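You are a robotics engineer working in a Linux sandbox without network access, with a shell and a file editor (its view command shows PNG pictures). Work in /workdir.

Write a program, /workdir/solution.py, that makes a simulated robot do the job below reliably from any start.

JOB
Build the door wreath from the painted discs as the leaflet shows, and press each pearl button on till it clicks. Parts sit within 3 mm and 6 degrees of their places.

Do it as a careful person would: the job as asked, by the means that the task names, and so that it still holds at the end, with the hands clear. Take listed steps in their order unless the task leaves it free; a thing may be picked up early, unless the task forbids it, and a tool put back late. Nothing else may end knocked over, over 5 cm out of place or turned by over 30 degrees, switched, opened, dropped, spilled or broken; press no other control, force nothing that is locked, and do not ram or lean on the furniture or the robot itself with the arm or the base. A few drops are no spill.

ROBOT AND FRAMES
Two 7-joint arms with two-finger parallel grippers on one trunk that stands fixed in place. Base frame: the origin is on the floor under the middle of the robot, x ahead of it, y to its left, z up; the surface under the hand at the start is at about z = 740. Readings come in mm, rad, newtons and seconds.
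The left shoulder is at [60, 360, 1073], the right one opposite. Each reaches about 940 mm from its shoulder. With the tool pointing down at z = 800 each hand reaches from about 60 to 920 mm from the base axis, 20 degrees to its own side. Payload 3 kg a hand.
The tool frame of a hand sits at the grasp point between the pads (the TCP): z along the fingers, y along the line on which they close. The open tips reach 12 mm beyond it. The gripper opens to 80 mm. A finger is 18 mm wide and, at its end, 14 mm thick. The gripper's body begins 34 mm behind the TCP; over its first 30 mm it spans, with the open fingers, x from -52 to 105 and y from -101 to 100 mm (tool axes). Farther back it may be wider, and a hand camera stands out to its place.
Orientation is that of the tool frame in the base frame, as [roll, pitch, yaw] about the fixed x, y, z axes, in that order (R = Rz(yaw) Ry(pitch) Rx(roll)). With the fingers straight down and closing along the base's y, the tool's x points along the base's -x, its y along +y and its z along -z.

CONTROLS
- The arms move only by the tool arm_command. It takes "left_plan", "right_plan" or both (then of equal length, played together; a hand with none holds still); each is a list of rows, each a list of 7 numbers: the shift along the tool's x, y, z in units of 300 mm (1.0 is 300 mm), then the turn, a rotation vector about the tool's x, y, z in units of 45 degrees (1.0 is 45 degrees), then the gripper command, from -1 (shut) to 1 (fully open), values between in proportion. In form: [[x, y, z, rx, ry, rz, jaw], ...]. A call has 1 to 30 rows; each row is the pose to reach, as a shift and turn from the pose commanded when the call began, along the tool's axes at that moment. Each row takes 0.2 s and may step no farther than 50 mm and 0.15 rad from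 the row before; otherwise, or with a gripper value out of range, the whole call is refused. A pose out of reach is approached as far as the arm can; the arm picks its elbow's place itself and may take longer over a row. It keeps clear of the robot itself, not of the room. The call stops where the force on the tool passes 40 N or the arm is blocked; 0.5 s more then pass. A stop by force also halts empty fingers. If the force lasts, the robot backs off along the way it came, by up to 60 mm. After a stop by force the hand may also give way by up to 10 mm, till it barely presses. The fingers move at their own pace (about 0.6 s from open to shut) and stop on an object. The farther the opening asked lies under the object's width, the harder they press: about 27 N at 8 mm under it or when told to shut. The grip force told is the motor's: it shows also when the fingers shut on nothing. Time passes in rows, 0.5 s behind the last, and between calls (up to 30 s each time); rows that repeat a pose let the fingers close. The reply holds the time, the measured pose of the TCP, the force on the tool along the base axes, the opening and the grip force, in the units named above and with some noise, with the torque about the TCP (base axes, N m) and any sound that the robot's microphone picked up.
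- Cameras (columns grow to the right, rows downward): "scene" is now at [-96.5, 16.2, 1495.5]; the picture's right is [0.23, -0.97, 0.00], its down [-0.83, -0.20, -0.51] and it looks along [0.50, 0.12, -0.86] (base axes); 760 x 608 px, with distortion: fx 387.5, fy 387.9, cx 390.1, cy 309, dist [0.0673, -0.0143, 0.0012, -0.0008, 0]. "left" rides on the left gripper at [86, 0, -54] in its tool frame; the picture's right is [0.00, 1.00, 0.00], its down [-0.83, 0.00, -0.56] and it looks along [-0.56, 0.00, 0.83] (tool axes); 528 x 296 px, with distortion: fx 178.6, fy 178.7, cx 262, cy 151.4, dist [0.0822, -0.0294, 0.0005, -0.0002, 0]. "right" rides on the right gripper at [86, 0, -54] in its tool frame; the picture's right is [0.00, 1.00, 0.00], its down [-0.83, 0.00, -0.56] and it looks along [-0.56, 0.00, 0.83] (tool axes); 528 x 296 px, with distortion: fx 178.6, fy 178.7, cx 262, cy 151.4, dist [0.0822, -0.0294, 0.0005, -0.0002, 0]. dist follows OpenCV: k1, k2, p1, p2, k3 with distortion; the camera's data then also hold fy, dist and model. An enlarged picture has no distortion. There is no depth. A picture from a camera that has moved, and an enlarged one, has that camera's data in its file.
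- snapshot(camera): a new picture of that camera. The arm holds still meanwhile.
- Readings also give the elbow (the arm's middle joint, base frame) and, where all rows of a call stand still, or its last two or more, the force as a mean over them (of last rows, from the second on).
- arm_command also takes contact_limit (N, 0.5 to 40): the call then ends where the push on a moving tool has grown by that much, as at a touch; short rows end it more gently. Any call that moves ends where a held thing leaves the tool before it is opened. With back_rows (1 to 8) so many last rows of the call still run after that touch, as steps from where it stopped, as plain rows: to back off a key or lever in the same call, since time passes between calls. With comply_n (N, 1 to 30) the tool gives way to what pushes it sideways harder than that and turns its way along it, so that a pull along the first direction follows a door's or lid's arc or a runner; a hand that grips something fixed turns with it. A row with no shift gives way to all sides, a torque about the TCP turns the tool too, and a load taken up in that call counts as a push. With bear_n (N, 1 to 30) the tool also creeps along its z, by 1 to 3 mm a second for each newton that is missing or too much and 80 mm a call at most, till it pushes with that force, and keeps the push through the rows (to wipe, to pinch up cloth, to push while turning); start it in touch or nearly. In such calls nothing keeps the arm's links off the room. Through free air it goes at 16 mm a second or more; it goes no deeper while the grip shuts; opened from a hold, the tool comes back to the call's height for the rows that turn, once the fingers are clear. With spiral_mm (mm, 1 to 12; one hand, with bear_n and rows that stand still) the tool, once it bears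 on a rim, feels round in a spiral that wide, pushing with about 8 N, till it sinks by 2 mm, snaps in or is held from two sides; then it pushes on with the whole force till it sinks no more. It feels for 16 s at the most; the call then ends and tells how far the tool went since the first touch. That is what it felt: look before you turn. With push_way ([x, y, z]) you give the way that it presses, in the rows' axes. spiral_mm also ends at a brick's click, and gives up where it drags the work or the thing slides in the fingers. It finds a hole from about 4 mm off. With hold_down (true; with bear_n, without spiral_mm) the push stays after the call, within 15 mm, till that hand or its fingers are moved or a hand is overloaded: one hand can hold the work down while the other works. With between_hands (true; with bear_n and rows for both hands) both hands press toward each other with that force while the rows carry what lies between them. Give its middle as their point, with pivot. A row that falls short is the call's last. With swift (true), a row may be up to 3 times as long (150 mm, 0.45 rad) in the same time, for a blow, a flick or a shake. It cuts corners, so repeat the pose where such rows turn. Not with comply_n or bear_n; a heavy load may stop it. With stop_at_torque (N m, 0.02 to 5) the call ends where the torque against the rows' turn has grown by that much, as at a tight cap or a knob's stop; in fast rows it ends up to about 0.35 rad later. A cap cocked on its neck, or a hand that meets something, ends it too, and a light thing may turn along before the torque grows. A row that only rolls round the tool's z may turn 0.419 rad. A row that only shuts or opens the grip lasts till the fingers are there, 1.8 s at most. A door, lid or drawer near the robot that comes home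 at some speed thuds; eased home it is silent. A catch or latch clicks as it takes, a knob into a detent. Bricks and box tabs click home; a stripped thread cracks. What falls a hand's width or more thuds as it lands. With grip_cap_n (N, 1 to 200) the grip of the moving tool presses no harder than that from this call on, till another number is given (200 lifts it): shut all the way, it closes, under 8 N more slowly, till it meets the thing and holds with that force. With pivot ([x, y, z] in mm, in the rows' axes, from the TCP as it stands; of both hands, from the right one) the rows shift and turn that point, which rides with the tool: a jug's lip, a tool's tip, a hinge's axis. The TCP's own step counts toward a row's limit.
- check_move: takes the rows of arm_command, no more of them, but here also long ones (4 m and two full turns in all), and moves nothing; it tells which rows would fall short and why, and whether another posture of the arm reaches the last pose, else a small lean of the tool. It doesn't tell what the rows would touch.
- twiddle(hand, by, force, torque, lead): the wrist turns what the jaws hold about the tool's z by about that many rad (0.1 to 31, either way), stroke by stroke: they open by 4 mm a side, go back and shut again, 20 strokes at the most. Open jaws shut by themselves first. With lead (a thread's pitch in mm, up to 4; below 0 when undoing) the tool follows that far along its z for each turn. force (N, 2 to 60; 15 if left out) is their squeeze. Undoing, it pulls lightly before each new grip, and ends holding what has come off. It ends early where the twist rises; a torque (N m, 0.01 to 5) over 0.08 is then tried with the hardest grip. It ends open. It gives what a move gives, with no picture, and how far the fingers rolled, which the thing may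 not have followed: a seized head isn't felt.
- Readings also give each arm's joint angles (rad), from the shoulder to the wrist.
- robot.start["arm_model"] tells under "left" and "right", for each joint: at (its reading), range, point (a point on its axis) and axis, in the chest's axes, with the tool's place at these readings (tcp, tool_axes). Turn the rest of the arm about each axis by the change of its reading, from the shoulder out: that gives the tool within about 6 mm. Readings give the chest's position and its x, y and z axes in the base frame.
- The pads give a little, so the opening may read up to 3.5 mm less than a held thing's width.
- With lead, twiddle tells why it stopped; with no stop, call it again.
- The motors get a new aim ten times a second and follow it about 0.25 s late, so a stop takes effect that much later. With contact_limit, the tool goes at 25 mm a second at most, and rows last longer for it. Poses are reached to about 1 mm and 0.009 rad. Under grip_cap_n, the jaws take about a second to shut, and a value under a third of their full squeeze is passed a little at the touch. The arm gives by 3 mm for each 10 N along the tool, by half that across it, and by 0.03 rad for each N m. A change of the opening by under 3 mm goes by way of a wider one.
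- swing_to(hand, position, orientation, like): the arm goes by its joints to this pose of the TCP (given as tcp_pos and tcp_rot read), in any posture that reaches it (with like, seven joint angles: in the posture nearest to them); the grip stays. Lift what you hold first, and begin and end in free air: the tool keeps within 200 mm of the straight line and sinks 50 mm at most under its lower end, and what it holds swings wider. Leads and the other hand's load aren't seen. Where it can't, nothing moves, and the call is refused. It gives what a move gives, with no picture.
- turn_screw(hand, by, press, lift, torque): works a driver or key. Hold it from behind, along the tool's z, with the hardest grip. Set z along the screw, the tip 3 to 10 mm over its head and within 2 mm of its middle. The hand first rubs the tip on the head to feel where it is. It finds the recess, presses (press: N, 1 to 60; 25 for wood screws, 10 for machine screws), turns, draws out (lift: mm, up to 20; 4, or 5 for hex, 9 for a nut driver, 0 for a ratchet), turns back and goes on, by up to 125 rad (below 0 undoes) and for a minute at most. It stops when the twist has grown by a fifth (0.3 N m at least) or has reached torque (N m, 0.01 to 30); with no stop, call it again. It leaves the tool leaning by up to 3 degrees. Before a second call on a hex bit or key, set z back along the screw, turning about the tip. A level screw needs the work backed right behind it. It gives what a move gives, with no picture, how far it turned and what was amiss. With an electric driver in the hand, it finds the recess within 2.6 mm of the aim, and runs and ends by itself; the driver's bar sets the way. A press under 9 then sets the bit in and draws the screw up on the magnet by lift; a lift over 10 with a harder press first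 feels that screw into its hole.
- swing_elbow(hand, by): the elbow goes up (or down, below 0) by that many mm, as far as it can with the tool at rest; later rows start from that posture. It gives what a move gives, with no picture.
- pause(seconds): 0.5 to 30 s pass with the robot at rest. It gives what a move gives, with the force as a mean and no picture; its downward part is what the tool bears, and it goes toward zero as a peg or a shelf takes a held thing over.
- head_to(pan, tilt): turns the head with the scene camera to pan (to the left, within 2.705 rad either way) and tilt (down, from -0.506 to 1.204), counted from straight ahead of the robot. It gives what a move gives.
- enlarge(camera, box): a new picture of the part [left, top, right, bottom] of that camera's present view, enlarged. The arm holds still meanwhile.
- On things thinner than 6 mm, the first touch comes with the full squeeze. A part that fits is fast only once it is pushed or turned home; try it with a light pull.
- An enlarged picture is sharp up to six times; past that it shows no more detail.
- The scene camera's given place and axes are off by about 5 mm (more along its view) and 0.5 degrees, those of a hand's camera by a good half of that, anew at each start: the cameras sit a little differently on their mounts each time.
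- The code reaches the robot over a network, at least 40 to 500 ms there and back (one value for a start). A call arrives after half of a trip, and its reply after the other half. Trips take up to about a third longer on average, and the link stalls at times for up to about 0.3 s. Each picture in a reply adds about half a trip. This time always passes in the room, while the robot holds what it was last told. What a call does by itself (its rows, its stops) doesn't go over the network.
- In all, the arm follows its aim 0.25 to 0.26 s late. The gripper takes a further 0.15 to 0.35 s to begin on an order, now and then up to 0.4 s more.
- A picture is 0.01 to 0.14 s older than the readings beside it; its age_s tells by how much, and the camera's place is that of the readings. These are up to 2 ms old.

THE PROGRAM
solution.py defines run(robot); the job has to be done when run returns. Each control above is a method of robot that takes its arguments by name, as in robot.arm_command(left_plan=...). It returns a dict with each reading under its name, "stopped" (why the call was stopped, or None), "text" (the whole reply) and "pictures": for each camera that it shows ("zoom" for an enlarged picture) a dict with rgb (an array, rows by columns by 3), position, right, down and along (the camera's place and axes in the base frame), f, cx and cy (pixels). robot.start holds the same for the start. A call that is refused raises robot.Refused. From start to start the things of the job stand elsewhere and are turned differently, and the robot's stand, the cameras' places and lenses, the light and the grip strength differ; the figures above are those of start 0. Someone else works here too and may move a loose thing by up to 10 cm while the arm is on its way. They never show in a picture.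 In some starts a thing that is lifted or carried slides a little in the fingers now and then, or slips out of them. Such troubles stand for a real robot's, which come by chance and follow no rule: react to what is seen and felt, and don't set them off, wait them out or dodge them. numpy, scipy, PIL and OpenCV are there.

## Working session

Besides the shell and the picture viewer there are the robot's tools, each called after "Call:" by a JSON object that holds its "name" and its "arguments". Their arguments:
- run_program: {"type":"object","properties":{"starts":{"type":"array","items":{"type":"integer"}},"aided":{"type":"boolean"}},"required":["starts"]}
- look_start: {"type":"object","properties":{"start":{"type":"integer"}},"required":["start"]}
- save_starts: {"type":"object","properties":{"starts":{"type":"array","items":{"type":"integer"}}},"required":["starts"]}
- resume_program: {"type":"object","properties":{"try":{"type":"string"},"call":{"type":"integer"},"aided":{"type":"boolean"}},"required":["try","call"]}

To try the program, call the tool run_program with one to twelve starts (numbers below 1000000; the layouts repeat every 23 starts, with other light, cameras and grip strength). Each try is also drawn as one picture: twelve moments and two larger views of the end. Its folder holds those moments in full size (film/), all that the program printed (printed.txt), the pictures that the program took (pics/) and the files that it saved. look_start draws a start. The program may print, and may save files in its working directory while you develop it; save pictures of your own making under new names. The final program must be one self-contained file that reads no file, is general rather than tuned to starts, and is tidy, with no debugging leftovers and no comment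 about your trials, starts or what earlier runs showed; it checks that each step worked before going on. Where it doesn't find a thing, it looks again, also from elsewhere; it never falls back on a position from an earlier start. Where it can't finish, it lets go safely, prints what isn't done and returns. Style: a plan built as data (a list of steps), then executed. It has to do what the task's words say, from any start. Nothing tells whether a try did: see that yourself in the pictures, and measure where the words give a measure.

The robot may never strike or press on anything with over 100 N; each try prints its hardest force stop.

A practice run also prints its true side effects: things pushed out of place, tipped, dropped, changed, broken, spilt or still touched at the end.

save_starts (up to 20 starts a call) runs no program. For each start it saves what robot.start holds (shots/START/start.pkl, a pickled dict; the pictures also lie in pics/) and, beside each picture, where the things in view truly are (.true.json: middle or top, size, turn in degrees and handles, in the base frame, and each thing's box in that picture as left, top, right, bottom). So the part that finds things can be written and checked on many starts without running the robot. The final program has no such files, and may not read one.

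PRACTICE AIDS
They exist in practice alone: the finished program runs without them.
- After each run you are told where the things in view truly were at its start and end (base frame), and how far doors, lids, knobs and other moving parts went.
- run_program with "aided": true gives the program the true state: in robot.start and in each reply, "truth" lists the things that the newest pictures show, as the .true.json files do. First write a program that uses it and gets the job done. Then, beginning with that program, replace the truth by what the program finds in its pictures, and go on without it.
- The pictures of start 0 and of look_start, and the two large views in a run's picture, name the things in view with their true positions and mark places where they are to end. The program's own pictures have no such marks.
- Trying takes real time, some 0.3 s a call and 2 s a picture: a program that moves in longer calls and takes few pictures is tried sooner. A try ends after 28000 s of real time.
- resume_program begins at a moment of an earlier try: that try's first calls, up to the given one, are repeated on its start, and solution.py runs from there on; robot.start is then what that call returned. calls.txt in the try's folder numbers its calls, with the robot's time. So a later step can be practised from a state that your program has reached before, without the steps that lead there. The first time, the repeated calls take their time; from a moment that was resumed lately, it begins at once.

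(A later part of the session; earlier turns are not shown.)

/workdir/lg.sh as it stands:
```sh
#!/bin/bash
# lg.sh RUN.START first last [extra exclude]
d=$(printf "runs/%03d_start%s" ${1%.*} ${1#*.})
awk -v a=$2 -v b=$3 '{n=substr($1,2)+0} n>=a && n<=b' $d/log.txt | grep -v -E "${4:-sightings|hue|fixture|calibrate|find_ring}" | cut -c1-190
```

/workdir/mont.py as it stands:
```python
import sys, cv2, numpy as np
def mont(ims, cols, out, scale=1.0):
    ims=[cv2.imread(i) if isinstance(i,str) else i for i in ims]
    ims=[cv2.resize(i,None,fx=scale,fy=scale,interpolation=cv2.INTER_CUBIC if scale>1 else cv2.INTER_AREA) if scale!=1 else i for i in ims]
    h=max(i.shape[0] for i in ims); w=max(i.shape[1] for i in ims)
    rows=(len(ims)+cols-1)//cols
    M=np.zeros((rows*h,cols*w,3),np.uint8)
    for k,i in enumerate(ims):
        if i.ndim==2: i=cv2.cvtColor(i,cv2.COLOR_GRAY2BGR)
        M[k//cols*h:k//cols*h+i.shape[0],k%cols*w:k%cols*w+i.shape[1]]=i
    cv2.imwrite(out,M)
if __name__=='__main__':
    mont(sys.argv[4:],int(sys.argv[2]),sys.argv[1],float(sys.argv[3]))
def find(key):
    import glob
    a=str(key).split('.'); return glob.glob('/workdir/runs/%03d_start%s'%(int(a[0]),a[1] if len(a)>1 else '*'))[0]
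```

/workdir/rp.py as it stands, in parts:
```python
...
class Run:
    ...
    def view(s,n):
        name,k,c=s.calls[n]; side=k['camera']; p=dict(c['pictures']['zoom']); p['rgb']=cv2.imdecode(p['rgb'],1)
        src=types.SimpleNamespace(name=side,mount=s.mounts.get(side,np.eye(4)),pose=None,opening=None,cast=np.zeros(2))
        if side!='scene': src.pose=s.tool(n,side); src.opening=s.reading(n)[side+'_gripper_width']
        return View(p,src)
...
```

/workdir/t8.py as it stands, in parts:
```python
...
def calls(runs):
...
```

Call:
{"name": "run_program", "arguments": {"starts": [4,7,8,9,10,11,23,28], "aided": true}}

```text
start 4: the program ran to its end; ended at 2710 s after 1505 calls; force stops 0; side effects: none; picture: runs/013_start4/film.png
truly, at the start (base frame, mm): wreath ring middle [548.0, 290.0, 772.0], turned -90.0 degrees; short spacer middle [608.0, 779.0, 746.0], turned -122.0 degrees; violet flower disc middle [418.0, 749.0, 754.0], turned 38.0 degrees; tall spacer middle [556.0, -231.0, 754.0], turned 68.0 degrees; yellow flower disc middle [453.0, -90.0, 756.0], turned -40.0 degrees; short spacer middle [435.0, 560.0, 755.0], turned 18.0 degrees; pink flower disc middle [556.0, 540.0, 756.0], turned 10.0 degrees; tall spacer middle [694.0, -69.0, 763.0], turned 89.0 degrees; blue flower disc middle [556.0, 40.0, 756.0], turned 60.0 degrees; short spacer middle [716.0, 459.0, 746.0], turned 170.0 degrees; red flower disc middle [659.0, 670.0, 756.0], turned 110.0 degrees; tall spacer middle [390.0, 128.0, 754.0], turned 84.0 degrees; white flower disc middle [713.0, -197.0, 752.0], turned 0.0 degrees; wooden bow middle [666.0, 540.0, 758.0], turned -90.0 degrees; wooden butterfly middle [726.0, 24.0, 757.0], turned 155.0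 degrees; pearl button middle [421.0, 445.0, 748.0], turned 79.0 degrees
truly, at the end (base frame, mm): wreath ring middle [545.0, 288.0, 772.0], turned -90.0 degrees; short spacer middle [630.0, 341.0, 760.0], turned 178.0 degrees; violet flower disc middle [418.0, 749.0, 754.0], turned 38.0 degrees; tall spacer middle [556.0, -231.0, 754.0], turned 68.0 degrees; yellow flower disc middle [453.0, -90.0, 756.0], turned -40.0 degrees; short spacer middle [610.0, 360.0, 760.0], turned 46.0 degrees; pink flower disc middle [556.0, 540.0, 756.0], turned 10.0 degrees; tall spacer middle [694.0, -69.0, 763.0], turned 89.0 degrees; blue flower disc middle [556.0, 40.0, 756.0], turned 60.0 degrees; short spacer middle [460.0, 341.0, 760.0], turned -177.0 degrees; red flower disc middle [659.0, 670.0, 756.0], turned 110.0 degrees; tall spacer middle [390.0, 128.0, 754.0], turned 84.0 degrees; white flower disc middle [713.0, -197.0, 752.0], turned 0.0 degrees; wooden bow middle [666.0, 540.0, 758.0], turned -90.0 degrees; wooden butterfly middle [726.0, 24.0, 757.0], turned 155.0 degrees; pearl button middle [421.0, 445.0, 748.0], turned 79.0 degrees
[133 221s] >>> picture 2, short spacer at 150 degrees from the hanger: the short spacer is not where it was seen
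[203 342s] >>> picture 2, short spacer at 30 degrees from the hanger: the left hand did not arrive: stopped in row 16 (left hand): the held thing left the tool; the commanded pose is now the measured one
[477 831s] >>> picture 2, short spacer at -90 degrees from the hanger: no short spacer is to be seen
[559 976s] >>> picture 2, short spacer at -90 degrees from the hanger: no short spacer is to be seen
[637 1119s] >>> picture 2, short spacer at -90 degrees from the hanger: no short spacer is to be seen
[715 1256s] >>> picture 2, short spacer at -90 degrees from the hanger: no short spacer is to be seen
[798 1405s] >>> picture 2, short spacer at -90 degrees from the hanger: no short spacer is to be seen
[879 1548s] >>> picture 2, short spacer at -90 degrees from the hanger: no short spacer is to be seen
[955 1686s] >>> picture 2, short spacer at -90 degrees from the hanger: no short spacer is to be seen
[1036 1833s] >>> picture 2, short spacer at -90 degrees from the hanger: no short spacer is to be seen
[1113 1971s] >>> picture 2, short spacer at -90 degrees from the hanger: no short spacer is to be seen
[1191 2113s] >>> picture 2, short spacer at -90 degrees from the hanger: no short spacer is to be seen
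[1267 2257s] >>> picture 2, short spacer at -90 degrees from the hanger: no short spacer is to be seen
[1348 2403s] >>> picture 2, short spacer at -90 degrees from the hanger: no short spacer is to be seen
[1424 2545s] >>> picture 2, short spacer at -90 degrees from the hanger: no short spacer is to be seen
[1504 2695s] >>> picture 2, short spacer at -90 degrees from the hanger: no short spacer is to be seen
END calls 1505 pics 1126 robot 2710s real 2449s cpu 665s done 2

start 7: the program ran to its end; ended at 2292 s after 1545 calls; force stops 0; side effects: wr button0 on the floor; picture: runs/013_start7/film.png
truly, at the start (base frame, mm): wreath ring middle [438.0, 264.0, 772.0], turned -89.0 degrees; short spacer middle [568.0, 576.0, 755.0], turned -56.0 degrees; tall spacer middle [484.0, -201.0, 763.0], turned 171.0 degrees; yellow flower disc middle [313.0, -199.0, 756.0], turned -93.0 degrees; short spacer middle [681.0, 557.0, 746.0], turned -160.0 degrees; pink flower disc middle [456.0, 490.0, 756.0], turned 10.0 degrees; tall spacer middle [533.0, -150.0, 763.0], turned 110.0 degrees; blue flower disc middle [456.0, -10.0, 756.0], turned 60.0 degrees; short spacer middle [297.0, 456.0, 755.0], turned -100.0 degrees; red flower disc middle [598.0, 679.0, 756.0], turned -10.0 degrees; tall spacer middle [313.0, -2.0, 763.0], turned 22.0 degrees; white flower disc middle [665.0, -163.0, 752.0], turned 179.0 degrees; wooden bow middle [566.0, 490.0, 758.0], turned -90.0 degrees; wooden butterfly middle [577.0, -10.0, 758.0], turned -90.0 degrees; pearl button middle [493.0, -142.0, 757.0], turned -89.0 degrees; pearl button middle [493.0, 662.0, 757.0], turned -70.0 degrees
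truly, at the end (base frame, mm): wreath ring middle [435.0, 262.0, 772.0], turned -89.0 degrees; short spacer middle [519.0, 317.0, 760.0], turned -70.0 degrees; violet flower disc middle [437.0, 169.0, 773.0], turned -89.0 degrees; yellow flower disc middle [521.0, 218.0, 789.0], turned -123.0 degrees; short spacer middle [437.0, 169.0, 760.0], turned 173.0 degrees; pink flower disc middle [519.0, 317.0, 773.0], turned -47.0 degrees; tall spacer middle [433.0, 364.0, 768.0], turned 46.0 degrees; blue flower disc middle [433.0, 364.0, 789.0], turned 45.0 degrees; red flower disc middle [349.0, 314.0, 773.0], turned 30.0 degrees; white flower disc middle [351.0, 216.0, 789.0], turned 164.0 degrees; wooden bow middle [566.0, 490.0, 758.0], turned -90.0 degrees; wooden butterfly middle [577.0, -10.0, 758.0], turned -90.0 degrees; pearl button middle [-524.0, 484.0, 9.0], turned 168.0 degrees; pearl button middle [351.0, 216.0, 805.0], turned -88.0 degrees; pearl button middle [437.0, 168.0, 789.0], turned -56.0 degrees; pearl button middle [519.0, 317.0, 789.0], turned -95.0 degrees
[206 309s] >>> picture 3, violet disc at -90 degrees from the hanger: the violet disc is not where it was seen
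[304 430s] >>> picture 4, tall spacer at -150 degrees from the hanger: the tall spacer does not go on
[562 889s] >>> picture 6, pearl button at -90 degrees from the hanger: the pearl button is not where it was seen
[791 1278s] >>> picture 6, pearl button at -30 degrees from the hanger: the pearl button is not where it was seen
[854 1355s] >>> picture 6, pearl button at -30 degrees from the hanger: no pearl button is to be seen
[913 1436s] >>> picture 6, pearl button at -30 degrees from the hanger: the pearl button is not where it was seen
[980 1520s] >>> picture 6, pearl button at -30 degrees from the hanger: no pearl button is to be seen
[1011 1566s] >>> picture 6, pearl button at -30 degrees from the hanger: the pearl button is not where it was seen
[1075 1646s] >>> picture 6, pearl button at -30 degrees from the hanger: no pearl button is to be seen
[1108 1696s] >>> picture 6, pearl button at -30 degrees from the hanger: the pearl button is not where it was seen
[1168 1773s] >>> picture 6, pearl button at -30 degrees from the hanger: the pearl button is not where it was seen
[1234 1856s] >>> picture 6, pearl button at -30 degrees from the hanger: no pearl button is to be seen
[1292 1942s] >>> picture 6, pearl button at -30 degrees from the hanger: the pearl button is not where it was seen
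[1357 2031s] >>> picture 6, pearl button at -30 degrees from the hanger: no pearl button is to be seen
[1416 2114s] >>> picture 6, pearl button at -30 degrees from the hanger: the pearl button is not where it was seen
[1481 2202s] >>> picture 6, pearl button at -30 degrees from the hanger: no pearl button is to be seen
[1544 2286s] >>> picture 6, pearl button at -30 degrees from the hanger: no pearl button is to be seen
END calls 1545 pics 968 robot 2292s real 2334s cpu 647s done 17

start 8: the program ran to its end; ended at 1124 s after 626 calls; force stops 0; side effects: none; picture: runs/013_start8/film.png
truly, at the start (base frame, mm): wreath ring middle [515.0, 177.0, 772.0], turned -90.0 degrees; short spacer middle [355.0, 667.0, 746.0], turned -116.0 degrees; violet flower disc middle [403.0, 570.0, 756.0], turned -90.0 degrees; tall spacer middle [597.0, -344.0, 754.0], turned 75.0 degrees; yellow flower disc middle [382.0, -263.0, 755.0], turned -132.0 degrees; short spacer middle [744.0, 463.0, 746.0], turned 56.0 degrees; pink flower disc middle [506.0, 440.0, 756.0], turned 10.0 degrees; tall spacer middle [506.0, -193.0, 763.0], turned -90.0 degrees; blue flower disc middle [506.0, -60.0, 756.0], turned 60.0 degrees; short spacer middle [408.0, 357.0, 746.0], turned -22.0 degrees; red flower disc middle [730.0, 646.0, 752.0], turned 59.0 degrees; tall spacer middle [743.0, -84.0, 754.0], turned 166.0 degrees; white flower disc middle [655.0, -233.0, 756.0], turned 17.0 degrees; wooden bow middle [616.0, 440.0, 758.0], turned -90.0 degrees; wooden butterfly middle [627.0, -60.0, 758.0], turned -90.0 degrees; pearl button middle [327.0, 342.0, 748.0], turned 29.0 degrees
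truly, at the end (base frame, mm): wreath ring middle [518.0, 177.0, 772.0], turned -88.0 degrees; short spacer middle [521.0, 84.0, 760.0], turned -104.0 degrees; violet flower disc middle [522.0, 83.0, 773.0], turned -59.0 degrees; tall spacer middle [604.0, 135.0, 768.0], turned 76.0 degrees; yellow flower disc middle [605.0, 135.0, 789.0], turned -91.0 degrees; short spacer middle [432.0, 227.0, 760.0], turned -25.0 degrees; pink flower disc middle [601.0, 233.0, 773.0], turned -49.0 degrees; tall spacer middle [515.0, 279.0, 768.0], turned 23.0 degrees; blue flower disc middle [515.0, 279.0, 789.0], turned 136.0 degrees; short spacer middle [601.0, 233.0, 760.0], turned -49.0 degrees; red flower disc middle [432.0, 227.0, 773.0], turned 43.0 degrees; tall spacer middle [435.0, 130.0, 768.0], turned 171.0 degrees; white flower disc middle [435.0, 130.0, 789.0], turned -9.0 degrees; wooden bow middle [372.0, 176.0, 799.0], turned -88.0 degrees; wooden butterfly middle [594.0, 64.0, 799.0], turned -88.0 degrees; pearl button middle [521.0, 83.0, 789.0], turned 1.0 degrees
[379 682s] >>> picture 6, pearl button at 150 degrees from the hanger: something keeps the fingers from the pearl button
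[409 728s] >>> picture 6, pearl button at 150 degrees from the hanger: something keeps the fingers from the pearl button
END calls 626 pics 239 robot 1124s real 1027s cpu 142s done 20

start 9: the program ran to its end; ended at 2062 s after 1219 calls; force stops 0; side effects: none; picture: runs/013_start9/film.png
truly, at the start (base frame, mm): wreath ring middle [469.0, 261.0, 772.0], turned -89.0 degrees; short spacer middle [323.0, 442.0, 755.0], turned -96.0 degrees; violet flower disc middle [339.0, 710.0, 753.0], turned 169.0 degrees; tall spacer middle [271.0, 7.0, 750.0], turned -86.0 degrees; yellow flower disc middle [371.0, -254.0, 752.0], turned 98.0 degrees; short spacer middle [631.0, 500.0, 751.0], turned 179.0 degrees; pink flower disc middle [456.0, 490.0, 756.0], turned 10.0 degrees; tall spacer middle [591.0, 80.0, 754.0], turned -5.0 degrees; blue flower disc middle [456.0, -10.0, 756.0], turned 60.0 degrees; short spacer middle [364.0, 586.0, 755.0], turned 167.0 degrees; red flower disc middle [735.0, 614.0, 747.0], turned -7.0 degrees; tall spacer middle [264.0, -110.0, 754.0], turned 170.0 degrees; white flower disc middle [576.0, -203.0, 756.0], turned -68.0 degrees; wooden bow middle [566.0, 490.0, 758.0], turned -90.0 degrees; wooden butterfly middle [577.0, -10.0, 758.0], turned -90.0 degrees; pearl button middle [527.0, 784.0, 748.0], turned 95.0 degrees
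truly, at the end (base frame, mm): wreath ring middle [468.0, 265.0, 772.0], turned -90.0 degrees; violet flower disc middle [469.0, 171.0, 773.0], turned 49.0 degrees; yellow flower disc middle [554.0, 220.0, 789.0], turned 57.0 degrees; short spacer middle [468.0, 171.0, 760.0], turned 33.0 degrees; pink flower disc middle [552.0, 319.0, 773.0], turned 22.0 degrees; tall spacer middle [384.0, 219.0, 768.0], turned 31.0 degrees; blue flower disc middle [467.0, 367.0, 789.0], turned 119.0 degrees; red flower disc middle [383.0, 317.0, 773.0], turned -22.0 degrees; white flower disc middle [384.0, 220.0, 789.0], turned 56.0 degrees; wooden bow middle [322.0, 267.0, 799.0], turned -89.0 degrees; wooden butterfly middle [541.0, 150.0, 799.0], turned -89.0 degrees; pearl button middle [553.0, 221.0, 805.0], turned 57.0 degrees; pearl button middle [552.0, 319.0, 789.0], turned 69.0 degrees; pearl button middle [383.0, 317.0, 789.0], turned 47.0 degrees; pearl button middle [383.0, 219.0, 805.0], turned -97.0 degrees; pearl button middle [467.0, 367.0, 805.0], turned -7.0 degrees
[155 235s] >>> picture 2, short spacer at 150 degrees from the hanger: the short spacer does not go on
[213 312s] >>> picture 2, short spacer at 150 degrees from the hanger: the left hand did not arrive: stopped in row 6 (left hand): the held thing left the tool; the commanded pose is now the measured one
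[363 542s] >>> picture 3, red disc at 150 degrees from the hanger: the red disc does not go on
[433 642s] >>> picture 3, red disc at 150 degrees from the hanger: the red disc does not go on
[501 742s] >>> picture 3, red disc at 150 degrees from the hanger: the red disc does not go on
[570 844s] >>> picture 3, red disc at 150 degrees from the hanger: the red disc does not go on
[621 934s] >>> picture 3, red disc at 150 degrees from the hanger: the left hand did not arrive: stopped in row 12 (left hand): the held thing left the tool; the commanded pose is now the measured one
[688 1018s] >>> picture 3, red disc at 150 degrees from the hanger: the red disc does not go on
[690 1027s] >>> picture 3, red disc at 150 degrees from the hanger: the left hand did not arrive: stopped in row 26 (left hand): the held thing left the tool; the commanded pose is now the measured one
[761 1125s] >>> picture 3, red disc at 150 degrees from the hanger: the red disc does not go on
[763 1134s] >>> picture 3, red disc at 150 degrees from the hanger: the left hand did not arrive: stopped in row 28 (left hand): the held thing left the tool; the commanded pose is now the measured one
END calls 1219 pics 625 robot 2062s real 2015s cpu 370s done 20

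start 10: the program ran to its end; ended at 1296 s after 1015 calls; force stops 0; side effects: wr spacer0 on the floor; picture: runs/013_start10/film.png
truly, at the start (base frame, mm): wreath ring middle [462.0, 172.0, 772.0], turned -91.0 degrees; short spacer middle [274.0, 437.0, 750.0], turned 73.0 degrees; violet flower disc middle [348.0, 628.0, 752.0], turned 95.0 degrees; tall spacer middle [495.0, -281.0, 763.0], turned 109.0 degrees; yellow flower disc middle [323.0, -342.0, 753.0], turned -142.0 degrees; short spacer middle [394.0, 492.0, 755.0], turned -176.0 degrees; pink flower disc middle [456.0, 390.0, 756.0], turned 10.0 degrees; tall spacer middle [608.0, -15.0, 750.0], turned 5.0 degrees; blue flower disc middle [456.0, -110.0, 756.0], turned 60.0 degrees; short spacer middle [271.0, 498.0, 746.0], turned -39.0 degrees; red flower disc middle [530.0, 636.0, 752.0], turned -33.0 degrees; tall spacer middle [267.0, -116.0, 750.0], turned 88.0 degrees; white flower disc middle [592.0, -295.0, 756.0], turned -96.0 degrees; wooden bow middle [581.0, 429.0, 758.0], turned 107.0 degrees; wooden butterfly middle [577.0, -110.0, 758.0], turned -90.0 degrees; pearl button middle [298.0, 335.0, 757.0], turned 16.0 degrees
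truly, at the end (base frame, mm): wreath ring middle [461.0, 172.0, 772.0], turned -90.0 degrees; violet flower disc middle [348.0, 628.0, 752.0], turned 95.0 degrees; tall spacer middle [495.0, -281.0, 763.0], turned 109.0 degrees; yellow flower disc middle [323.0, -342.0, 753.0], turned -142.0 degrees; short spacer middle [377.0, 225.0, 760.0], turned -175.0 degrees; pink flower disc middle [456.0, 390.0, 756.0], turned 10.0 degrees; tall spacer middle [608.0, -15.0, 750.0], turned 5.0 degrees; blue flower disc middle [456.0, -110.0, 756.0], turned 60.0 degrees; short spacer middle [547.0, 224.0, 760.0], turned -28.0 degrees; red flower disc middle [530.0, 636.0, 752.0], turned -33.0 degrees; tall spacer middle [267.0, -116.0, 750.0], turned 88.0 degrees; white flower disc middle [592.0, -295.0, 756.0], turned -96.0 degrees; wooden bow middle [581.0, 429.0, 758.0], turned 107.0 degrees; wooden butterfly middle [577.0, -110.0, 758.0], turned -90.0 degrees; pearl button middle [298.0, 335.0, 757.0], turned 16.0 degrees; pearl button middle [279.0, 82.0, 748.0], turned -95.0 degrees
[175 266s] >>> picture 2, short spacer at -90 degrees from the hanger: the short spacer is not where it was seen
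[243 342s] >>> picture 2, short spacer at -90 degrees from the hanger: no short spacer is to be seen
[312 421s] >>> picture 2, short spacer at -90 degrees from the hanger: no short spacer is to be seen
[383 504s] >>> picture 2, short spacer at -90 degrees from the hanger: no short spacer is to be seen
[451 586s] >>> picture 2, short spacer at -90 degrees from the hanger: no short spacer is to be seen
[521 666s] >>> picture 2, short spacer at -90 degrees from the hanger: no short spacer is to be seen
[592 754s] >>> picture 2, short spacer at -90 degrees from the hanger: no short spacer is to be seen
[665 846s] >>> picture 2, short spacer at -90 degrees from the hanger: no short spacer is to be seen
[732 935s] >>> picture 2, short spacer at -90 degrees from the hanger: no short spacer is to be seen
[802 1017s] >>> picture 2, short spacer at -90 degrees from the hanger: no short spacer is to be seen
[872 1108s] >>> picture 2, short spacer at -90 degrees from the hanger: no short spacer is to be seen
[943 1199s] >>> picture 2, short spacer at -90 degrees from the hanger: no short spacer is to be seen
[1013 1286s] >>> picture 2, short spacer at -90 degrees from the hanger: no short spacer is to be seen
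END calls 1015 pics 691 robot 1296s real 1355s cpu 347s done 2

start 11: the program ran to its end; ended at 875 s after 539 calls; force stops 0; side effects: none; picture: runs/013_start11/film.png
truly, at the start (base frame, mm): wreath ring middle [602.0, 237.0, 772.0], turned -93.0 degrees; short spacer middle [643.0, 752.0, 746.0], turned -137.0 degrees; violet flower disc middle [503.0, 620.0, 756.0], turned -90.0 degrees; tall spacer middle [492.0, 35.0, 763.0], turned -7.0 degrees; yellow flower disc middle [503.0, -140.0, 756.0], turned -40.0 degrees; short spacer middle [655.0, 682.0, 755.0], turned -44.0 degrees; pink flower disc middle [606.0, 490.0, 756.0], turned 10.0 degrees; tall spacer middle [741.0, -102.0, 763.0], turned -41.0 degrees; blue flower disc middle [606.0, -10.0, 756.0], turned 60.0 degrees; short spacer middle [738.0, 751.0, 746.0], turned 143.0 degrees; red flower disc middle [784.0, 630.0, 755.0], turned -83.0 degrees; tall spacer middle [640.0, -176.0, 763.0], turned -14.0 degrees; white flower disc middle [763.0, -211.0, 755.0], turned -70.0 degrees; wooden bow middle [716.0, 490.0, 758.0], turned -90.0 degrees; wooden butterfly middle [740.0, 23.0, 758.0], turned 65.0 degrees; pearl button middle [426.0, 404.0, 748.0], turned -80.0 degrees
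truly, at the end (base frame, mm): wreath ring middle [605.0, 236.0, 772.0], turned -91.0 degrees; violet flower disc middle [603.0, 142.0, 773.0], turned -78.0 degrees; tall spacer middle [519.0, 194.0, 768.0], turned 31.0 degrees; yellow flower disc middle [689.0, 189.0, 789.0], turned -2.0 degrees; short spacer middle [521.0, 291.0, 760.0], turned -153.0 degrees; pink flower disc middle [691.0, 288.0, 773.0], turned 19.0 degrees; tall spacer middle [607.0, 338.0, 768.0], turned -59.0 degrees; blue flower disc middle [607.0, 338.0, 789.0], turned 103.0 degrees; short spacer middle [603.0, 143.0, 760.0], turned 106.0 degrees; red flower disc middle [522.0, 291.0, 773.0], turned 174.0 degrees; tall spacer middle [688.0, 189.0, 768.0], turned 70.0 degrees; white flower disc middle [520.0, 193.0, 789.0], turned -100.0 degrees; wooden bow middle [459.0, 243.0, 799.0], turned -91.0 degrees; wooden butterfly middle [674.0, 119.0, 799.0], turned -91.0 degrees; pearl button middle [521.0, 291.0, 789.0], turned -67.0 degrees; pearl button middle [689.0, 189.0, 805.0], turned -121.0 degrees
END calls 539 pics 187 robot 874s real 817s cpu 99s done 20

start 23: the program ran to its end; ended at 76 s after 93 calls; force stops 0; side effects: none; picture: runs/013_start23/film.png
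truly, at the start (base frame, mm): wreath ring middle [448.0, 190.0, 772.0], turned -90.0 degrees; short spacer middle [606.0, 346.0, 746.0], turned -2.0 degrees; violet flower disc middle [353.0, 570.0, 756.0], turned -90.0 degrees; tall spacer middle [336.0, -337.0, 754.0], turned 70.0 degrees; yellow flower disc middle [353.0, -190.0, 756.0], turned -40.0 degrees; short spacer middle [309.0, 431.0, 755.0], turned -113.0 degrees; pink flower disc middle [456.0, 440.0, 756.0], turned 10.0 degrees; tall spacer middle [456.0, -193.0, 763.0], turned -90.0 degrees; blue flower disc middle [456.0, -60.0, 756.0], turned 60.0 degrees; short spacer middle [428.0, 729.0, 746.0], turned -48.0 degrees; red flower disc middle [559.0, 570.0, 756.0], turned 110.0 degrees; tall spacer middle [349.0, 25.0, 750.0], turned 2.0 degrees; white flower disc middle [559.0, -190.0, 756.0], turned 160.0 degrees; wooden bow middle [566.0, 440.0, 758.0], turned -90.0 degrees; wooden butterfly middle [577.0, -60.0, 758.0], turned -90.0 degrees; pearl button middle [573.0, 709.0, 748.0], turned -127.0 degrees
truly, at the end (base frame, mm): wreath ring middle [448.0, 190.0, 772.0], turned -90.0 degrees; short spacer middle [606.0, 346.0, 746.0], turned -2.0 degrees; violet flower disc middle [353.0, 570.0, 756.0], turned -90.0 degrees; tall spacer middle [336.0, -337.0, 754.0], turned 70.0 degrees; yellow flower disc middle [353.0, -190.0, 756.0], turned -40.0 degrees; short spacer middle [309.0, 431.0, 755.0], turned -113.0 degrees; pink flower disc middle [456.0, 440.0, 756.0], turned 10.0 degrees; tall spacer middle [456.0, -193.0, 763.0], turned -90.0 degrees; blue flower disc middle [456.0, -60.0, 756.0], turned 60.0 degrees; short spacer middle [428.0, 729.0, 746.0], turned -48.0 degrees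; red flower disc middle [559.0, 570.0, 756.0], turned 110.0 degrees; tall spacer middle [349.0, 25.0, 750.0], turned 2.0 degrees; white flower disc middle [559.0, -190.0, 756.0], turned 160.0 degrees; wooden bow middle [566.0, 440.0, 758.0], turned -90.0 degrees; wooden butterfly middle [577.0, -60.0, 758.0], turned -90.0 degrees; pearl button middle [573.0, 709.0, 748.0], turned -127.0 degrees
[13 14s] >>> picture 2, short spacer at 150 degrees from the hanger: the ring is not to be seen
[26 27s] >>> picture 2, short spacer at 150 degrees from the hanger: the ring is not to be seen
[39 39s] >>> picture 2, short spacer at 150 degrees from the hanger: the ring is not to be seen
[52 51s] >>> picture 2, short spacer at 150 degrees from the hanger: the ring is not to be seen
[66 64s] >>> picture 2, short spacer at 150 degrees from the hanger: the ring is not to be seen
[69 64s] >>> picture 2, short spacer at 150 degrees from the hanger: the ring is not to be seen
[72 64s] >>> picture 2, short spacer at 150 degrees from the hanger: the ring is not to be seen
[75 64s] >>> picture 2, short spacer at 150 degrees from the hanger: the ring is not to be seen
[78 64s] >>> picture 2, short spacer at 150 degrees from the hanger: the ring is not to be seen
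[81 64s] >>> picture 2, short spacer at 150 degrees from the hanger: the ring is not to be seen
[84 64s] >>> picture 2, short spacer at 150 degrees from the hanger: the ring is not to be seen
[87 64s] >>> picture 2, short spacer at 150 degrees from the hanger: the ring is not to be seen
[90 64s] >>> picture 2, short spacer at 150 degrees from the hanger: the ring is not to be seen
[93 64s] >>> picture 2, short spacer at 150 degrees from the hanger: the ring is not to be seen
END calls 93 pics 61 robot 64s real 114s cpu 16s done 0

start 28: the program ran to its end; ended at 1147 s after 620 calls; force stops 0; side effects: none; picture: runs/013_start28/film.png
truly, at the start (base frame, mm): wreath ring middle [548.0, 240.0, 772.0], turned -90.0 degrees; short spacer middle [620.0, 667.0, 755.0], turned -179.0 degrees; violet flower disc middle [453.0, 620.0, 756.0], turned -90.0 degrees; tall spacer middle [753.0, -5.0, 754.0], turned -50.0 degrees; yellow flower disc middle [436.0, -130.0, 756.0], turned -43.0 degrees; short spacer middle [604.0, 723.0, 746.0], turned 89.0 degrees; pink flower disc middle [556.0, 490.0, 756.0], turned 10.0 degrees; tall spacer middle [539.0, -137.0, 763.0], turned -93.0 degrees; blue flower disc middle [545.0, -4.0, 756.0], turned 57.0 degrees; short spacer middle [402.0, 433.0, 755.0], turned -103.0 degrees; red flower disc middle [726.0, 689.0, 755.0], turned -25.0 degrees; tall spacer middle [558.0, -272.0, 754.0], turned -111.0 degrees; white flower disc middle [709.0, -192.0, 755.0], turned -122.0 degrees; wooden bow middle [666.0, 490.0, 758.0], turned -90.0 degrees; wooden butterfly middle [665.0, -10.0, 758.0], turned -93.0 degrees; pearl button middle [370.0, 372.0, 748.0], turned -175.0 degrees
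truly, at the end (base frame, mm): wreath ring middle [549.0, 239.0, 772.0], turned -90.0 degrees; short spacer middle [634.0, 292.0, 760.0], turned 92.0 degrees; violet flower disc middle [549.0, 146.0, 773.0], turned 152.0 degrees; tall spacer middle [465.0, 194.0, 768.0], turned 13.0 degrees; yellow flower disc middle [634.0, 195.0, 789.0], turned -70.0 degrees; short spacer middle [550.0, 145.0, 760.0], turned -86.0 degrees; pink flower disc middle [634.0, 292.0, 773.0], turned -2.0 degrees; tall spacer middle [548.0, 341.0, 768.0], turned -124.0 degrees; blue flower disc middle [548.0, 341.0, 789.0], turned 43.0 degrees; short spacer middle [464.0, 292.0, 760.0], turned -82.0 degrees; red flower disc middle [464.0, 292.0, 773.0], turned 6.0 degrees; tall spacer middle [635.0, 194.0, 768.0], turned -36.0 degrees; white flower disc middle [464.0, 194.0, 789.0], turned -109.0 degrees; wooden bow middle [402.0, 242.0, 799.0], turned -90.0 degrees; wooden butterfly middle [622.0, 124.0, 799.0], turned -90.0 degrees; pearl button middle [464.0, 292.0, 789.0], turned -174.0 degrees
[304 542s] >>> picture 5, white disc at -150 degrees from the hanger: the pearl button is not where it was seen
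END calls 620 pics 220 robot 1147s real 991s cpu 129s done 20
```

```bash
cd /workdir; ./lg.sh 13.10 100 176 'sightings|hue|fixture|find_ring|track|check_' | tail -32; echo; ./lg.sh 13.7 520 563 | tail -12; ./lg.sh 13.7 700 792 'sightings|hue|fixture|find_ring|track|check_' | tail -32
```

```text
[110 155s]    touch left -0.4 off [-0.2  0.3 -0.4] limit 6 force [0.5, -0.4, 1.1] (0.0 cpu)
[113 160s]    pick width 19.6 held [ 0.4 -0.   7.6] lean 0 (0.0 cpu)
[116 165s] slide_on left [378.9 226.6 767.4  47.9  -0.7   1.3]
[119 171s]    touch left -0.1 off [-0.1  0.6 -0.1] limit 4 force [-0.2, -1.4, -0.2] (0.0 cpu)
[120 174s]    touch left 1.3 off [-0.1 -0.4  1.3] limit 4 force [-0.2, 0.1, -0.4] (0.0 cpu)
[124 177s]    seat_gap short spacer moved [-0.9 -0.2  2.5] turn 0.6 fit 0.62
[124 177s] >>> done: picture 2, short spacer at 150 degrees from the hanger
[124 177s]    choose short spacer at [271.1 498.  746. ] tilt 0: left direct True cost 10.1 width 21.8 play 5.5 tool [270.9 498.  756.8 -25.7  -2.7  20.8] (0.3 cpu)
[126 182s]    measure short spacer left 1 [270.8 498.  746. ] tilt 0 fit 0.73 TRUE short spacer err [-0.2  0.  -0. ] tilt 0
[126 182s]    choose short spacer at [270.8 498.  746. ] tilt 0: left direct True cost 9.4 width 21.8 play 5.5 tool [270.7 498.  756.8 -25.7  -2.7  20.8] (0.3 cpu)
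[128 187s]    confirm short spacer moved [ 0.5 -0.2  0. ] turn 0.0 fit 0.67
[130 190s]    touch left 0.2 off [0.6 0.5 0.2] limit 6 force [0.9, 0.4, 0.6] (0.0 cpu)
[133 195s]    pick width 21.4 held [-3.5  0.  10.4] lean 21 (0.0 cpu)
[136 200s] slide_on left [547.6 225.3 770.4  33.1  -6.4  20. ]
[139 206s]    touch left 0.5 off [ 0.7 -0.2  0.5] limit 4 force [-0.8, -0.5, 0.6] (0.0 cpu)
[140 209s]    touch left 1.4 off [ 0.3 -0.9  1.4] limit 4 force [-0.1, 0.6, -0.1] (0.0 cpu)
[144 212s]    seat_gap short spacer moved [-0.6 -0.4  3.2] turn 0.4 fit 0.60
[147 217s]    seat_gap short spacer moved [ 0.5 -0.1  2.2] turn 0.2 fit 0.57
[147 217s] >>> done: picture 2, short spacer at 30 degrees from the hanger
[147 217s]    choose short spacer at [274.8 437.7 750.9] tilt 90: left direct False cost -5.0 width 12.5 play 4 tool [ 275.4  439.7  769.7 -125.3  -33.8    9.1] SLIDE [-30.3  17.5   0. ] (0.
[149 222s]    measure short spacer left 1 [275.1 437.5 750.9] tilt 90 fit 0.64 TRUE short spacer err [1.1 0.5 0.9] tilt 90
[151 228s]    measure short spacer left 2 [275.1 437.5 750.9] tilt 90 fit 0.74 TRUE short spacer err [1.1 0.5 0.9] tilt 90
[151 228s]    choose short spacer at [275.1 437.5 750.9] tilt 90: left direct False cost -5.3 width 12.8 play 4 tool [ 275.6  439.6  769.7 -125.3  -33.8    9.1] SLIDE [-30.3  17.5   0. ] (0.
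[163 243s]    confirm short spacer moved [-0.1  0.7 -0. ] turn 0.0 fit 0.80
[165 248s]    touch left 0.1 off [ 0.2 -0.1  0.1] limit 6 force [0.1, -0.4, 0.0] (0.0 cpu)
[167 252s]    touch left -0.3 off [-0.1  0.6  0. ] limit 8 force [-0.2, -0.9, -0.5] (0.0 cpu)
[169 256s] HEARD heard: thud, thud
[169 256s]    choose short spacer at [244.4 455.9 750.9] tilt 90: left direct False cost 54.3 width 21.8 play 5.5 tool [248.8 454.5 757.4 -43.6  10.2  33.5] (0.2 cpu)
[173 261s]    measure short spacer left 1 [243.  443.6 750.9] tilt 90 fit 0.31 true?
[175 266s]    measure short spacer left 1 [241.1 469.9 750.9] tilt 90 fit 0.28 true?
[175 266s] >>> picture 2, short spacer at -90 degrees from the hanger: the short spacer is not where it was seen
[175 266s] survey 

[548 857s]    confirm pearl button moved [-0.3  1.  -0. ] turn 0.0 fit 0.83
[550 861s]    touch left -0.0 off [-0.3 -0.2 -0. ] limit 6 force [0.2, 0.3, 0.3] (0.0 cpu)
[552 865s]    touch left 0.5 off [ 0.6  0.2 -0.1] limit 8 force [0.2, -0.4, -0.6] (0.0 cpu)
[553 866s] HEARD heard: thud
[554 868s] HEARD heard: thud
[554 868s]    choose pearl button at [246.  535.3 748. ] tilt 0: left direct True cost 8.9 width 18.0 play 5.5 tool [246.  535.1 756.8  24.2 -19.4   8. ] (0.4 cpu)
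[556 871s]    measure pearl button left 1 [232.4 534.5 748.6] tilt 96 fit 0.41 true?
[558 878s]    measure pearl button left 1 [238.2 546.1 749. ] tilt 90 fit 0.48 true?
[560 883s]    measure pearl button left 2 [232.9 539.7 748. ] tilt 0 fit 0.31 true?
[562 889s]    measure pearl button left 1 [228.9 553.7 749.4] tilt 126 fit 0.38 true?
[562 889s] >>> picture 6, pearl button at -90 degrees from the hanger: the pearl button is not where it was seen
[562 889s] survey 
[716 1148s] put_down left
[718 1155s]    touch left 4.2 off [-0.2 -0.   4.2] limit 3 force [0.7, -0.1, -0.5] (0.0 cpu)
[720 1158s]    put_down [397.1  11.2 758.4] tool [ 402.9   12.9  800.7 -119.7   -7.    26.1] (0.3 cpu)
[720 1158s]    choose pearl button at [397.1  11.2 758.4] tilt 91: left direct False cost 55.6 width 18.0 play 5.5 tool [392.    9.8 766.3  61.4   5.4 -20.3] (1.2 cpu)
[722 1162s]    measure pearl button left 1 [397.   11.1 758.2] tilt 90 fit 1.00 true?
[724 1167s]    measure pearl button left 2 [397.   11.1 758.2] tilt 90 fit 0.97 true?
[724 1167s]    choose pearl button at [397.   11.1 758.2] tilt 90: left direct False cost 54.0 width 18.0 play 5.5 tool [391.9   9.7 766.1  61.1   5.3 -20.3] (0.5 cpu)
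[726 1173s]    confirm pearl button moved [ 0.4 -0.3 -0. ] turn 0.0 fit 0.85
[728 1178s]    touch left 0.2 off [-0.  -0.1  0.2] limit 6 force [-0.2, 0.5, 0.5] (0.0 cpu)
[731 1182s]    pick width 17.4 held [-2.   0.   9.6] lean 69 (0.0 cpu)
[731 1182s] put_down left
[733 1191s]    touch left 3.4 off [ 0.4 -0.5  3.4] limit 3 force [-0.3, -0.1, 0.6] (0.0 cpu)
[735 1194s]    put_down [399.8  -4.3 757.2] tool [404.2  -4.2 800.9  46.6  -0.2  54. ] (0.4 cpu)
[735 1194s]    choose pearl button at [399.8  -4.3 757.2] tilt 0: left direct True cost 2.8 width 18.0 play 5.5 tool [399.8  -4.3 763.2  47.    0.   -0. ] (2.5 cpu)
[737 1200s]    measure pearl button left 1 [401.   -4.8 757.2] tilt 0 fit 0.82 true?
[737 1200s]    choose pearl button at [401.   -4.8 757.2] tilt 0: left direct True cost 2.2 width 18.0 play 5.5 tool [401.   -4.8 763.2  46.9   0.    0. ] (1.1 cpu)
[739 1204s]    confirm pearl button moved [ 0.3  0.1 -0. ] turn 0.0 fit 0.86
[741 1208s]    touch left 0.3 off [ 0.2 -0.1  0.3] limit 6 force [-0.4, 0.5, 0.0] (0.0 cpu)
[744 1212s]    pick width 17.0 held [0.1 0.  6.4] lean 0 (0.0 cpu)
[749 1220s] slide_on left [433.3 364.3 809.6  31.1   0.    0.2]
[752 1226s]    touch left 0.1 off [0.3 0.  0.1] limit 4 force [0.3, 0.8, -0.9] (0.0 cpu)
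[753 1227s] HEARD heard: snap
[753 1227s]    touch left 4.3 off [0.4 0.3 4.3] limit 8 force [0.3, 1.6, -0.4] (0.0 cpu)
[757 1231s]    seat_gap pearl button moved [0.8 0.8 0.5] turn 0.1 fit 0.88
[757 1231s] >>> done: picture 6, pearl button at 90 degrees from the hanger
[757 1231s] survey 
[787 1266s]    survey missing [] (20.7 cpu)
[787 1266s]    choose pearl button at [534.5 116.6 749. ] tilt 90: left direct False cost 71.4 width 16.0 play 5.5 tool [535.3 115.7 758.9 -23.1   5.4   4.5] (0.4 cpu)
[789 1272s]    measure pearl button left 1 [523.2 131.8 749. ] tilt 90 fit 0.22 true?
[791 1278s]    measure pearl button left 1 [518.7 122.4 749. ] tilt 90 fit 0.35 true?
[791 1278s] >>> picture 6, pearl button at -30 degrees from the hanger: the pearl button is not where it was seen
[791 1278s] survey 
```

```bash
cd /workdir; ./lg.sh 13.8 360 450 'sightings|hue|fixture|find_ring|track|check_' | head -32; echo; ./lg.sh 13.4 95 205 'sightings|hue|fixture|find_ring|track|measure' | tail -42; echo;  ./lg.sh 13.23 0 15 xxx
```

```text
[360 648s]    pick width 26.0 held [0.5 0.  9.9] lean 1 (0.0 cpu)
[363 652s] slide_on left [ 601.4  134.4  798.  -104.6   -0.7    0.7]
[366 659s]    touch left 3.3 off [ 0.4 -1.   3.3] limit 4 force [0.0, -0.4, 0.0] (0.0 cpu)
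[367 660s]    touch left -0.5 off [ 0.  -0.2 -0.6] limit 6 force [0.0, -0.2, 0.1] (0.0 cpu)
[368 663s]    touch left 1.7 off [-0.3  1.1  1.7] limit 4 force [0.7, -0.1, 0.0] (0.0 cpu)
[372 666s]    seat_gap yellow disc moved [0.4 0.5 0.1] turn 0.2 fit 0.71
[372 666s] >>> done: picture 5, yellow disc at -30 degrees from the hanger
[372 666s]    choose pearl button at [620.  350.3 748. ] tilt 0: left direct True cost 6.2 width 18.0 play 5.5 tool [ 617.6  347.1  754.  -126.2   -0.    -0. ] (0.7 cpu)
[374 671s]    measure pearl button left 1 [619.  349.4 748. ] tilt 0 fit 0.82 true?
[374 671s]    choose pearl button at [619.  349.4 748. ] tilt 0: left direct True cost 5.4 width 18.0 play 5.5 tool [ 616.6  346.3  754.  -126.1   -0.    -0. ] (0.7 cpu)
[376 675s]    confirm pearl button moved [ 0.1  0.1 -0. ] turn 0.0 fit 0.83
[378 680s]    touch left 2.3 off [ 0.8 -1.3  2.3] limit 6 force [-0.1, -0.6, -0.6] (0.0 cpu)
[379 682s] >>> picture 6, pearl button at 150 degrees from the hanger: something keeps the fingers from the pearl button
[379 682s] survey 
[402 710s]    survey missing [] (12.9 cpu)
[402 710s]    choose pearl button at [620.  350.3 748. ] tilt 0: left direct False cost -2.5 width 18.0 play 4 tool [620.  350.3 762.5  16.    0.   -0. ] SLIDE [ 24.7 -24.7   0. ] (1.4 cpu)
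[404 716s]    measure pearl button left 1 [619.6 349.8 748. ] tilt 0 fit 0.86 true?
[404 716s]    choose pearl button at [619.6 349.8 748. ] tilt 0: left direct False cost -2.7 width 18.0 play 4 tool [619.6 349.8 762.5  16.    0.   -0. ] SLIDE [ 24.7 -24.7   0. ] (1.2 cpu)
[406 722s]    confirm pearl button moved [ 0.2  0.8 -0. ] turn 0.0 fit 0.85
[408 726s]    touch left 2.1 off [-0.4  0.1  2.1] limit 6 force [0.6, 0.0, -0.1] (0.0 cpu)
[409 728s] >>> picture 6, pearl button at 150 degrees from the hanger: something keeps the fingers from the pearl button
[409 728s] survey 
[432 757s]    survey missing [] (15.3 cpu)
[432 757s]    choose pearl button at [620.1 350.3 748. ] tilt 0: left direct False cost 1.4 width 18.0 play 4 tool [623.9 348.1 763.4 -28.8  -3.5  -6.1] SLIDE [ 24.7 -24.7   0. ] (1.9 cpu)
[434 764s]    measure pearl button left 1 [619.8 349.8 748. ] tilt 0 fit 0.86 true?
[434 764s]    choose pearl button at [619.8 349.8 748. ] tilt 0: left direct False cost 0.8 width 18.0 play 4 tool [623.6 347.6 763.4 -28.7  -3.5  -6.1] SLIDE [ 24.7 -24.7   0. ] (1.8 cpu)
[436 768s]    confirm pearl button moved [-0.   0.1  0. ] turn 0.0 fit 0.86
[438 773s]    touch left 1.9 off [ 1.6 -1.7  1.8] limit 6 force [0.3, 0.8, 0.4] (0.0 cpu)
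[440 777s]    touch left -1.5 off [ 0.5 -1.7  0.4] limit 8 force [0.5, 0.1, 0.1] (0.0 cpu)
[442 781s]    choose pearl button at [645.6 324.1 748. ] tilt 0: left direct True cost 3.6 width 18.0 play 5.5 tool [649.6 324.1 754.    3.5  -0.    0. ] (1.2 cpu)
[444 784s]    measure pearl button left 1 [644.  324.3 748. ] tilt 0 fit 0.87 true?
[444 784s]    choose pearl button at [644.  324.3 748. ] tilt 0: left direct True cost 5.8 width 18.0 play 5.5 tool [644.  324.3 754.    3.5  -0.   -0. ] (1.7 cpu)

[125 195s]    survey missing [] (33.5 cpu)
[125 195s]    choose short spacer at [717.3 460.1 746. ] tilt 0: left direct False cost -0.2 width 21.8 play 4 tool [721.7 460.1 763.4  -8.6  -0.   -7. ] SLIDE [-17.5 -30.3   0. ] (1.0 cpu)
[133 221s] >>> picture 2, short spacer at 150 degrees from the hanger: the short spacer is not where it was seen
[133 221s] survey 
[173 271s]    survey missing [] (18.4 cpu)
[173 271s]    choose short spacer at [666.2 444.  746. ] tilt 0: left direct True cost 4.4 width 21.8 play 5.5 tool [ 666.2  444.   754.  -135.4   -0.    -0. ] (1.0 cpu)
[175 281s]    choose short spacer at [665.2 443.1 746. ] tilt 0: left direct True cost 3.1 width 21.8 play 5.5 tool [ 665.2  443.1  754.  -135.3   -0.    -0. ] (0.9 cpu)
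[177 287s]    confirm short spacer moved [ 0.  -0.1  0. ] turn 0.0 fit 0.67
[179 291s]    touch left -0.4 off [-0.5 -0.  -0.4] limit 6 force [0.2, -0.6, 1.5] (0.0 cpu)
[182 297s]    pick width 21.1 held [ 0.4 -0.   7.7] lean 0 (0.0 cpu)
[184 301s]    check_peg  moved [ 0.1 -0.5  0. ] turn 0.0 fit 0.81
[185 301s]    check_grip short spacer was [ 0.4 -0.   7.7] moved [ 0.1  0.  -0.6] turned [-0.  -0.6 -0. ] fit 0.78 w 21.1 TRUE moved [ 0.3  0.4 -0.3] tilt 0 (1)
[185 301s]    check_grip short spacer was [ 0.4 -0.   7.7] moved [-0.1  0.  -0.4] turned [-0.  -1.1 -0. ] fit 0.77 w 21.1 TRUE moved [ 0.3  0.4 -0.3] tilt 0 (1)
[185 301s] slide_on left [463.  342.  766.9 -92.9   0.6  -0.1]
[188 308s]    touch left 0.4 off [-0.3 -0.2  0.4] limit 4 force [0.3, 0.6, -0.2] (0.0 cpu)
[189 312s]    touch left 1.7 off [-0.9 -0.2  1.7] limit 4 force [0.3, -0.3, -0.7] (0.0 cpu)
[193 316s]    seat_gap short spacer moved [-0.3  0.8  2. ] turn 0.2 fit 0.54
[193 316s] >>> done: picture 2, short spacer at 150 degrees from the hanger
[193 316s]    choose short spacer at [433.8 559.1 755.1] tilt 0: left direct True cost 2.4 width 21.8 play 5.5 tool [ 433.8  559.1  763.1 -118.     0.    -0. ] (0.7 cpu)
[195 322s]    choose short spacer at [434.5 560.3 755.1] tilt 0: left direct True cost 2.5 width 21.8 play 5.5 tool [ 434.5  560.3  763.1 -110.6    0.    -0. ] (0.7 cpu)
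[197 327s]    confirm short spacer moved [ 0.5 -0.6  0. ] turn 0.0 fit 0.70
[199 332s]    touch left -0.0 off [-0.6  0.3 -0. ] limit 6 force [-0.2, -0.6, -0.5] (0.0 cpu)
[202 337s]    pick width 20.9 held [-0.4 -0.   8. ] lean 0 (0.0 cpu)

[0 0s] survey 
[5 6s]    find_ring  [437.7 190.8 740. ] yaw -0.2 fit 0.55
[8 8s]    find_ring  [439.7 191.5 740. ] yaw -0.1 fit 0.52
[11 11s]    find_ring  [437.9 189.6 740. ] yaw -0.1 fit 0.54
[13 14s] >>> picture 2, short spacer at 150 degrees from the hanger: the ring is not to be seen
[13 14s] survey 
```

```bash
cd /workdir; python3 - <<'E'
from rp import *
R=Run('13.23'); ims=[]
for n,c in enumerate(R.calls[:14]):
    if n and c[0]=='enlarge': ims.append(np.ascontiguousarray(R.view(n).rgb[:,:,::-1]).astype(np.uint8))
mont(ims[:6],3,'v/a.png',0.7)
E
```

```text
(no output)
```

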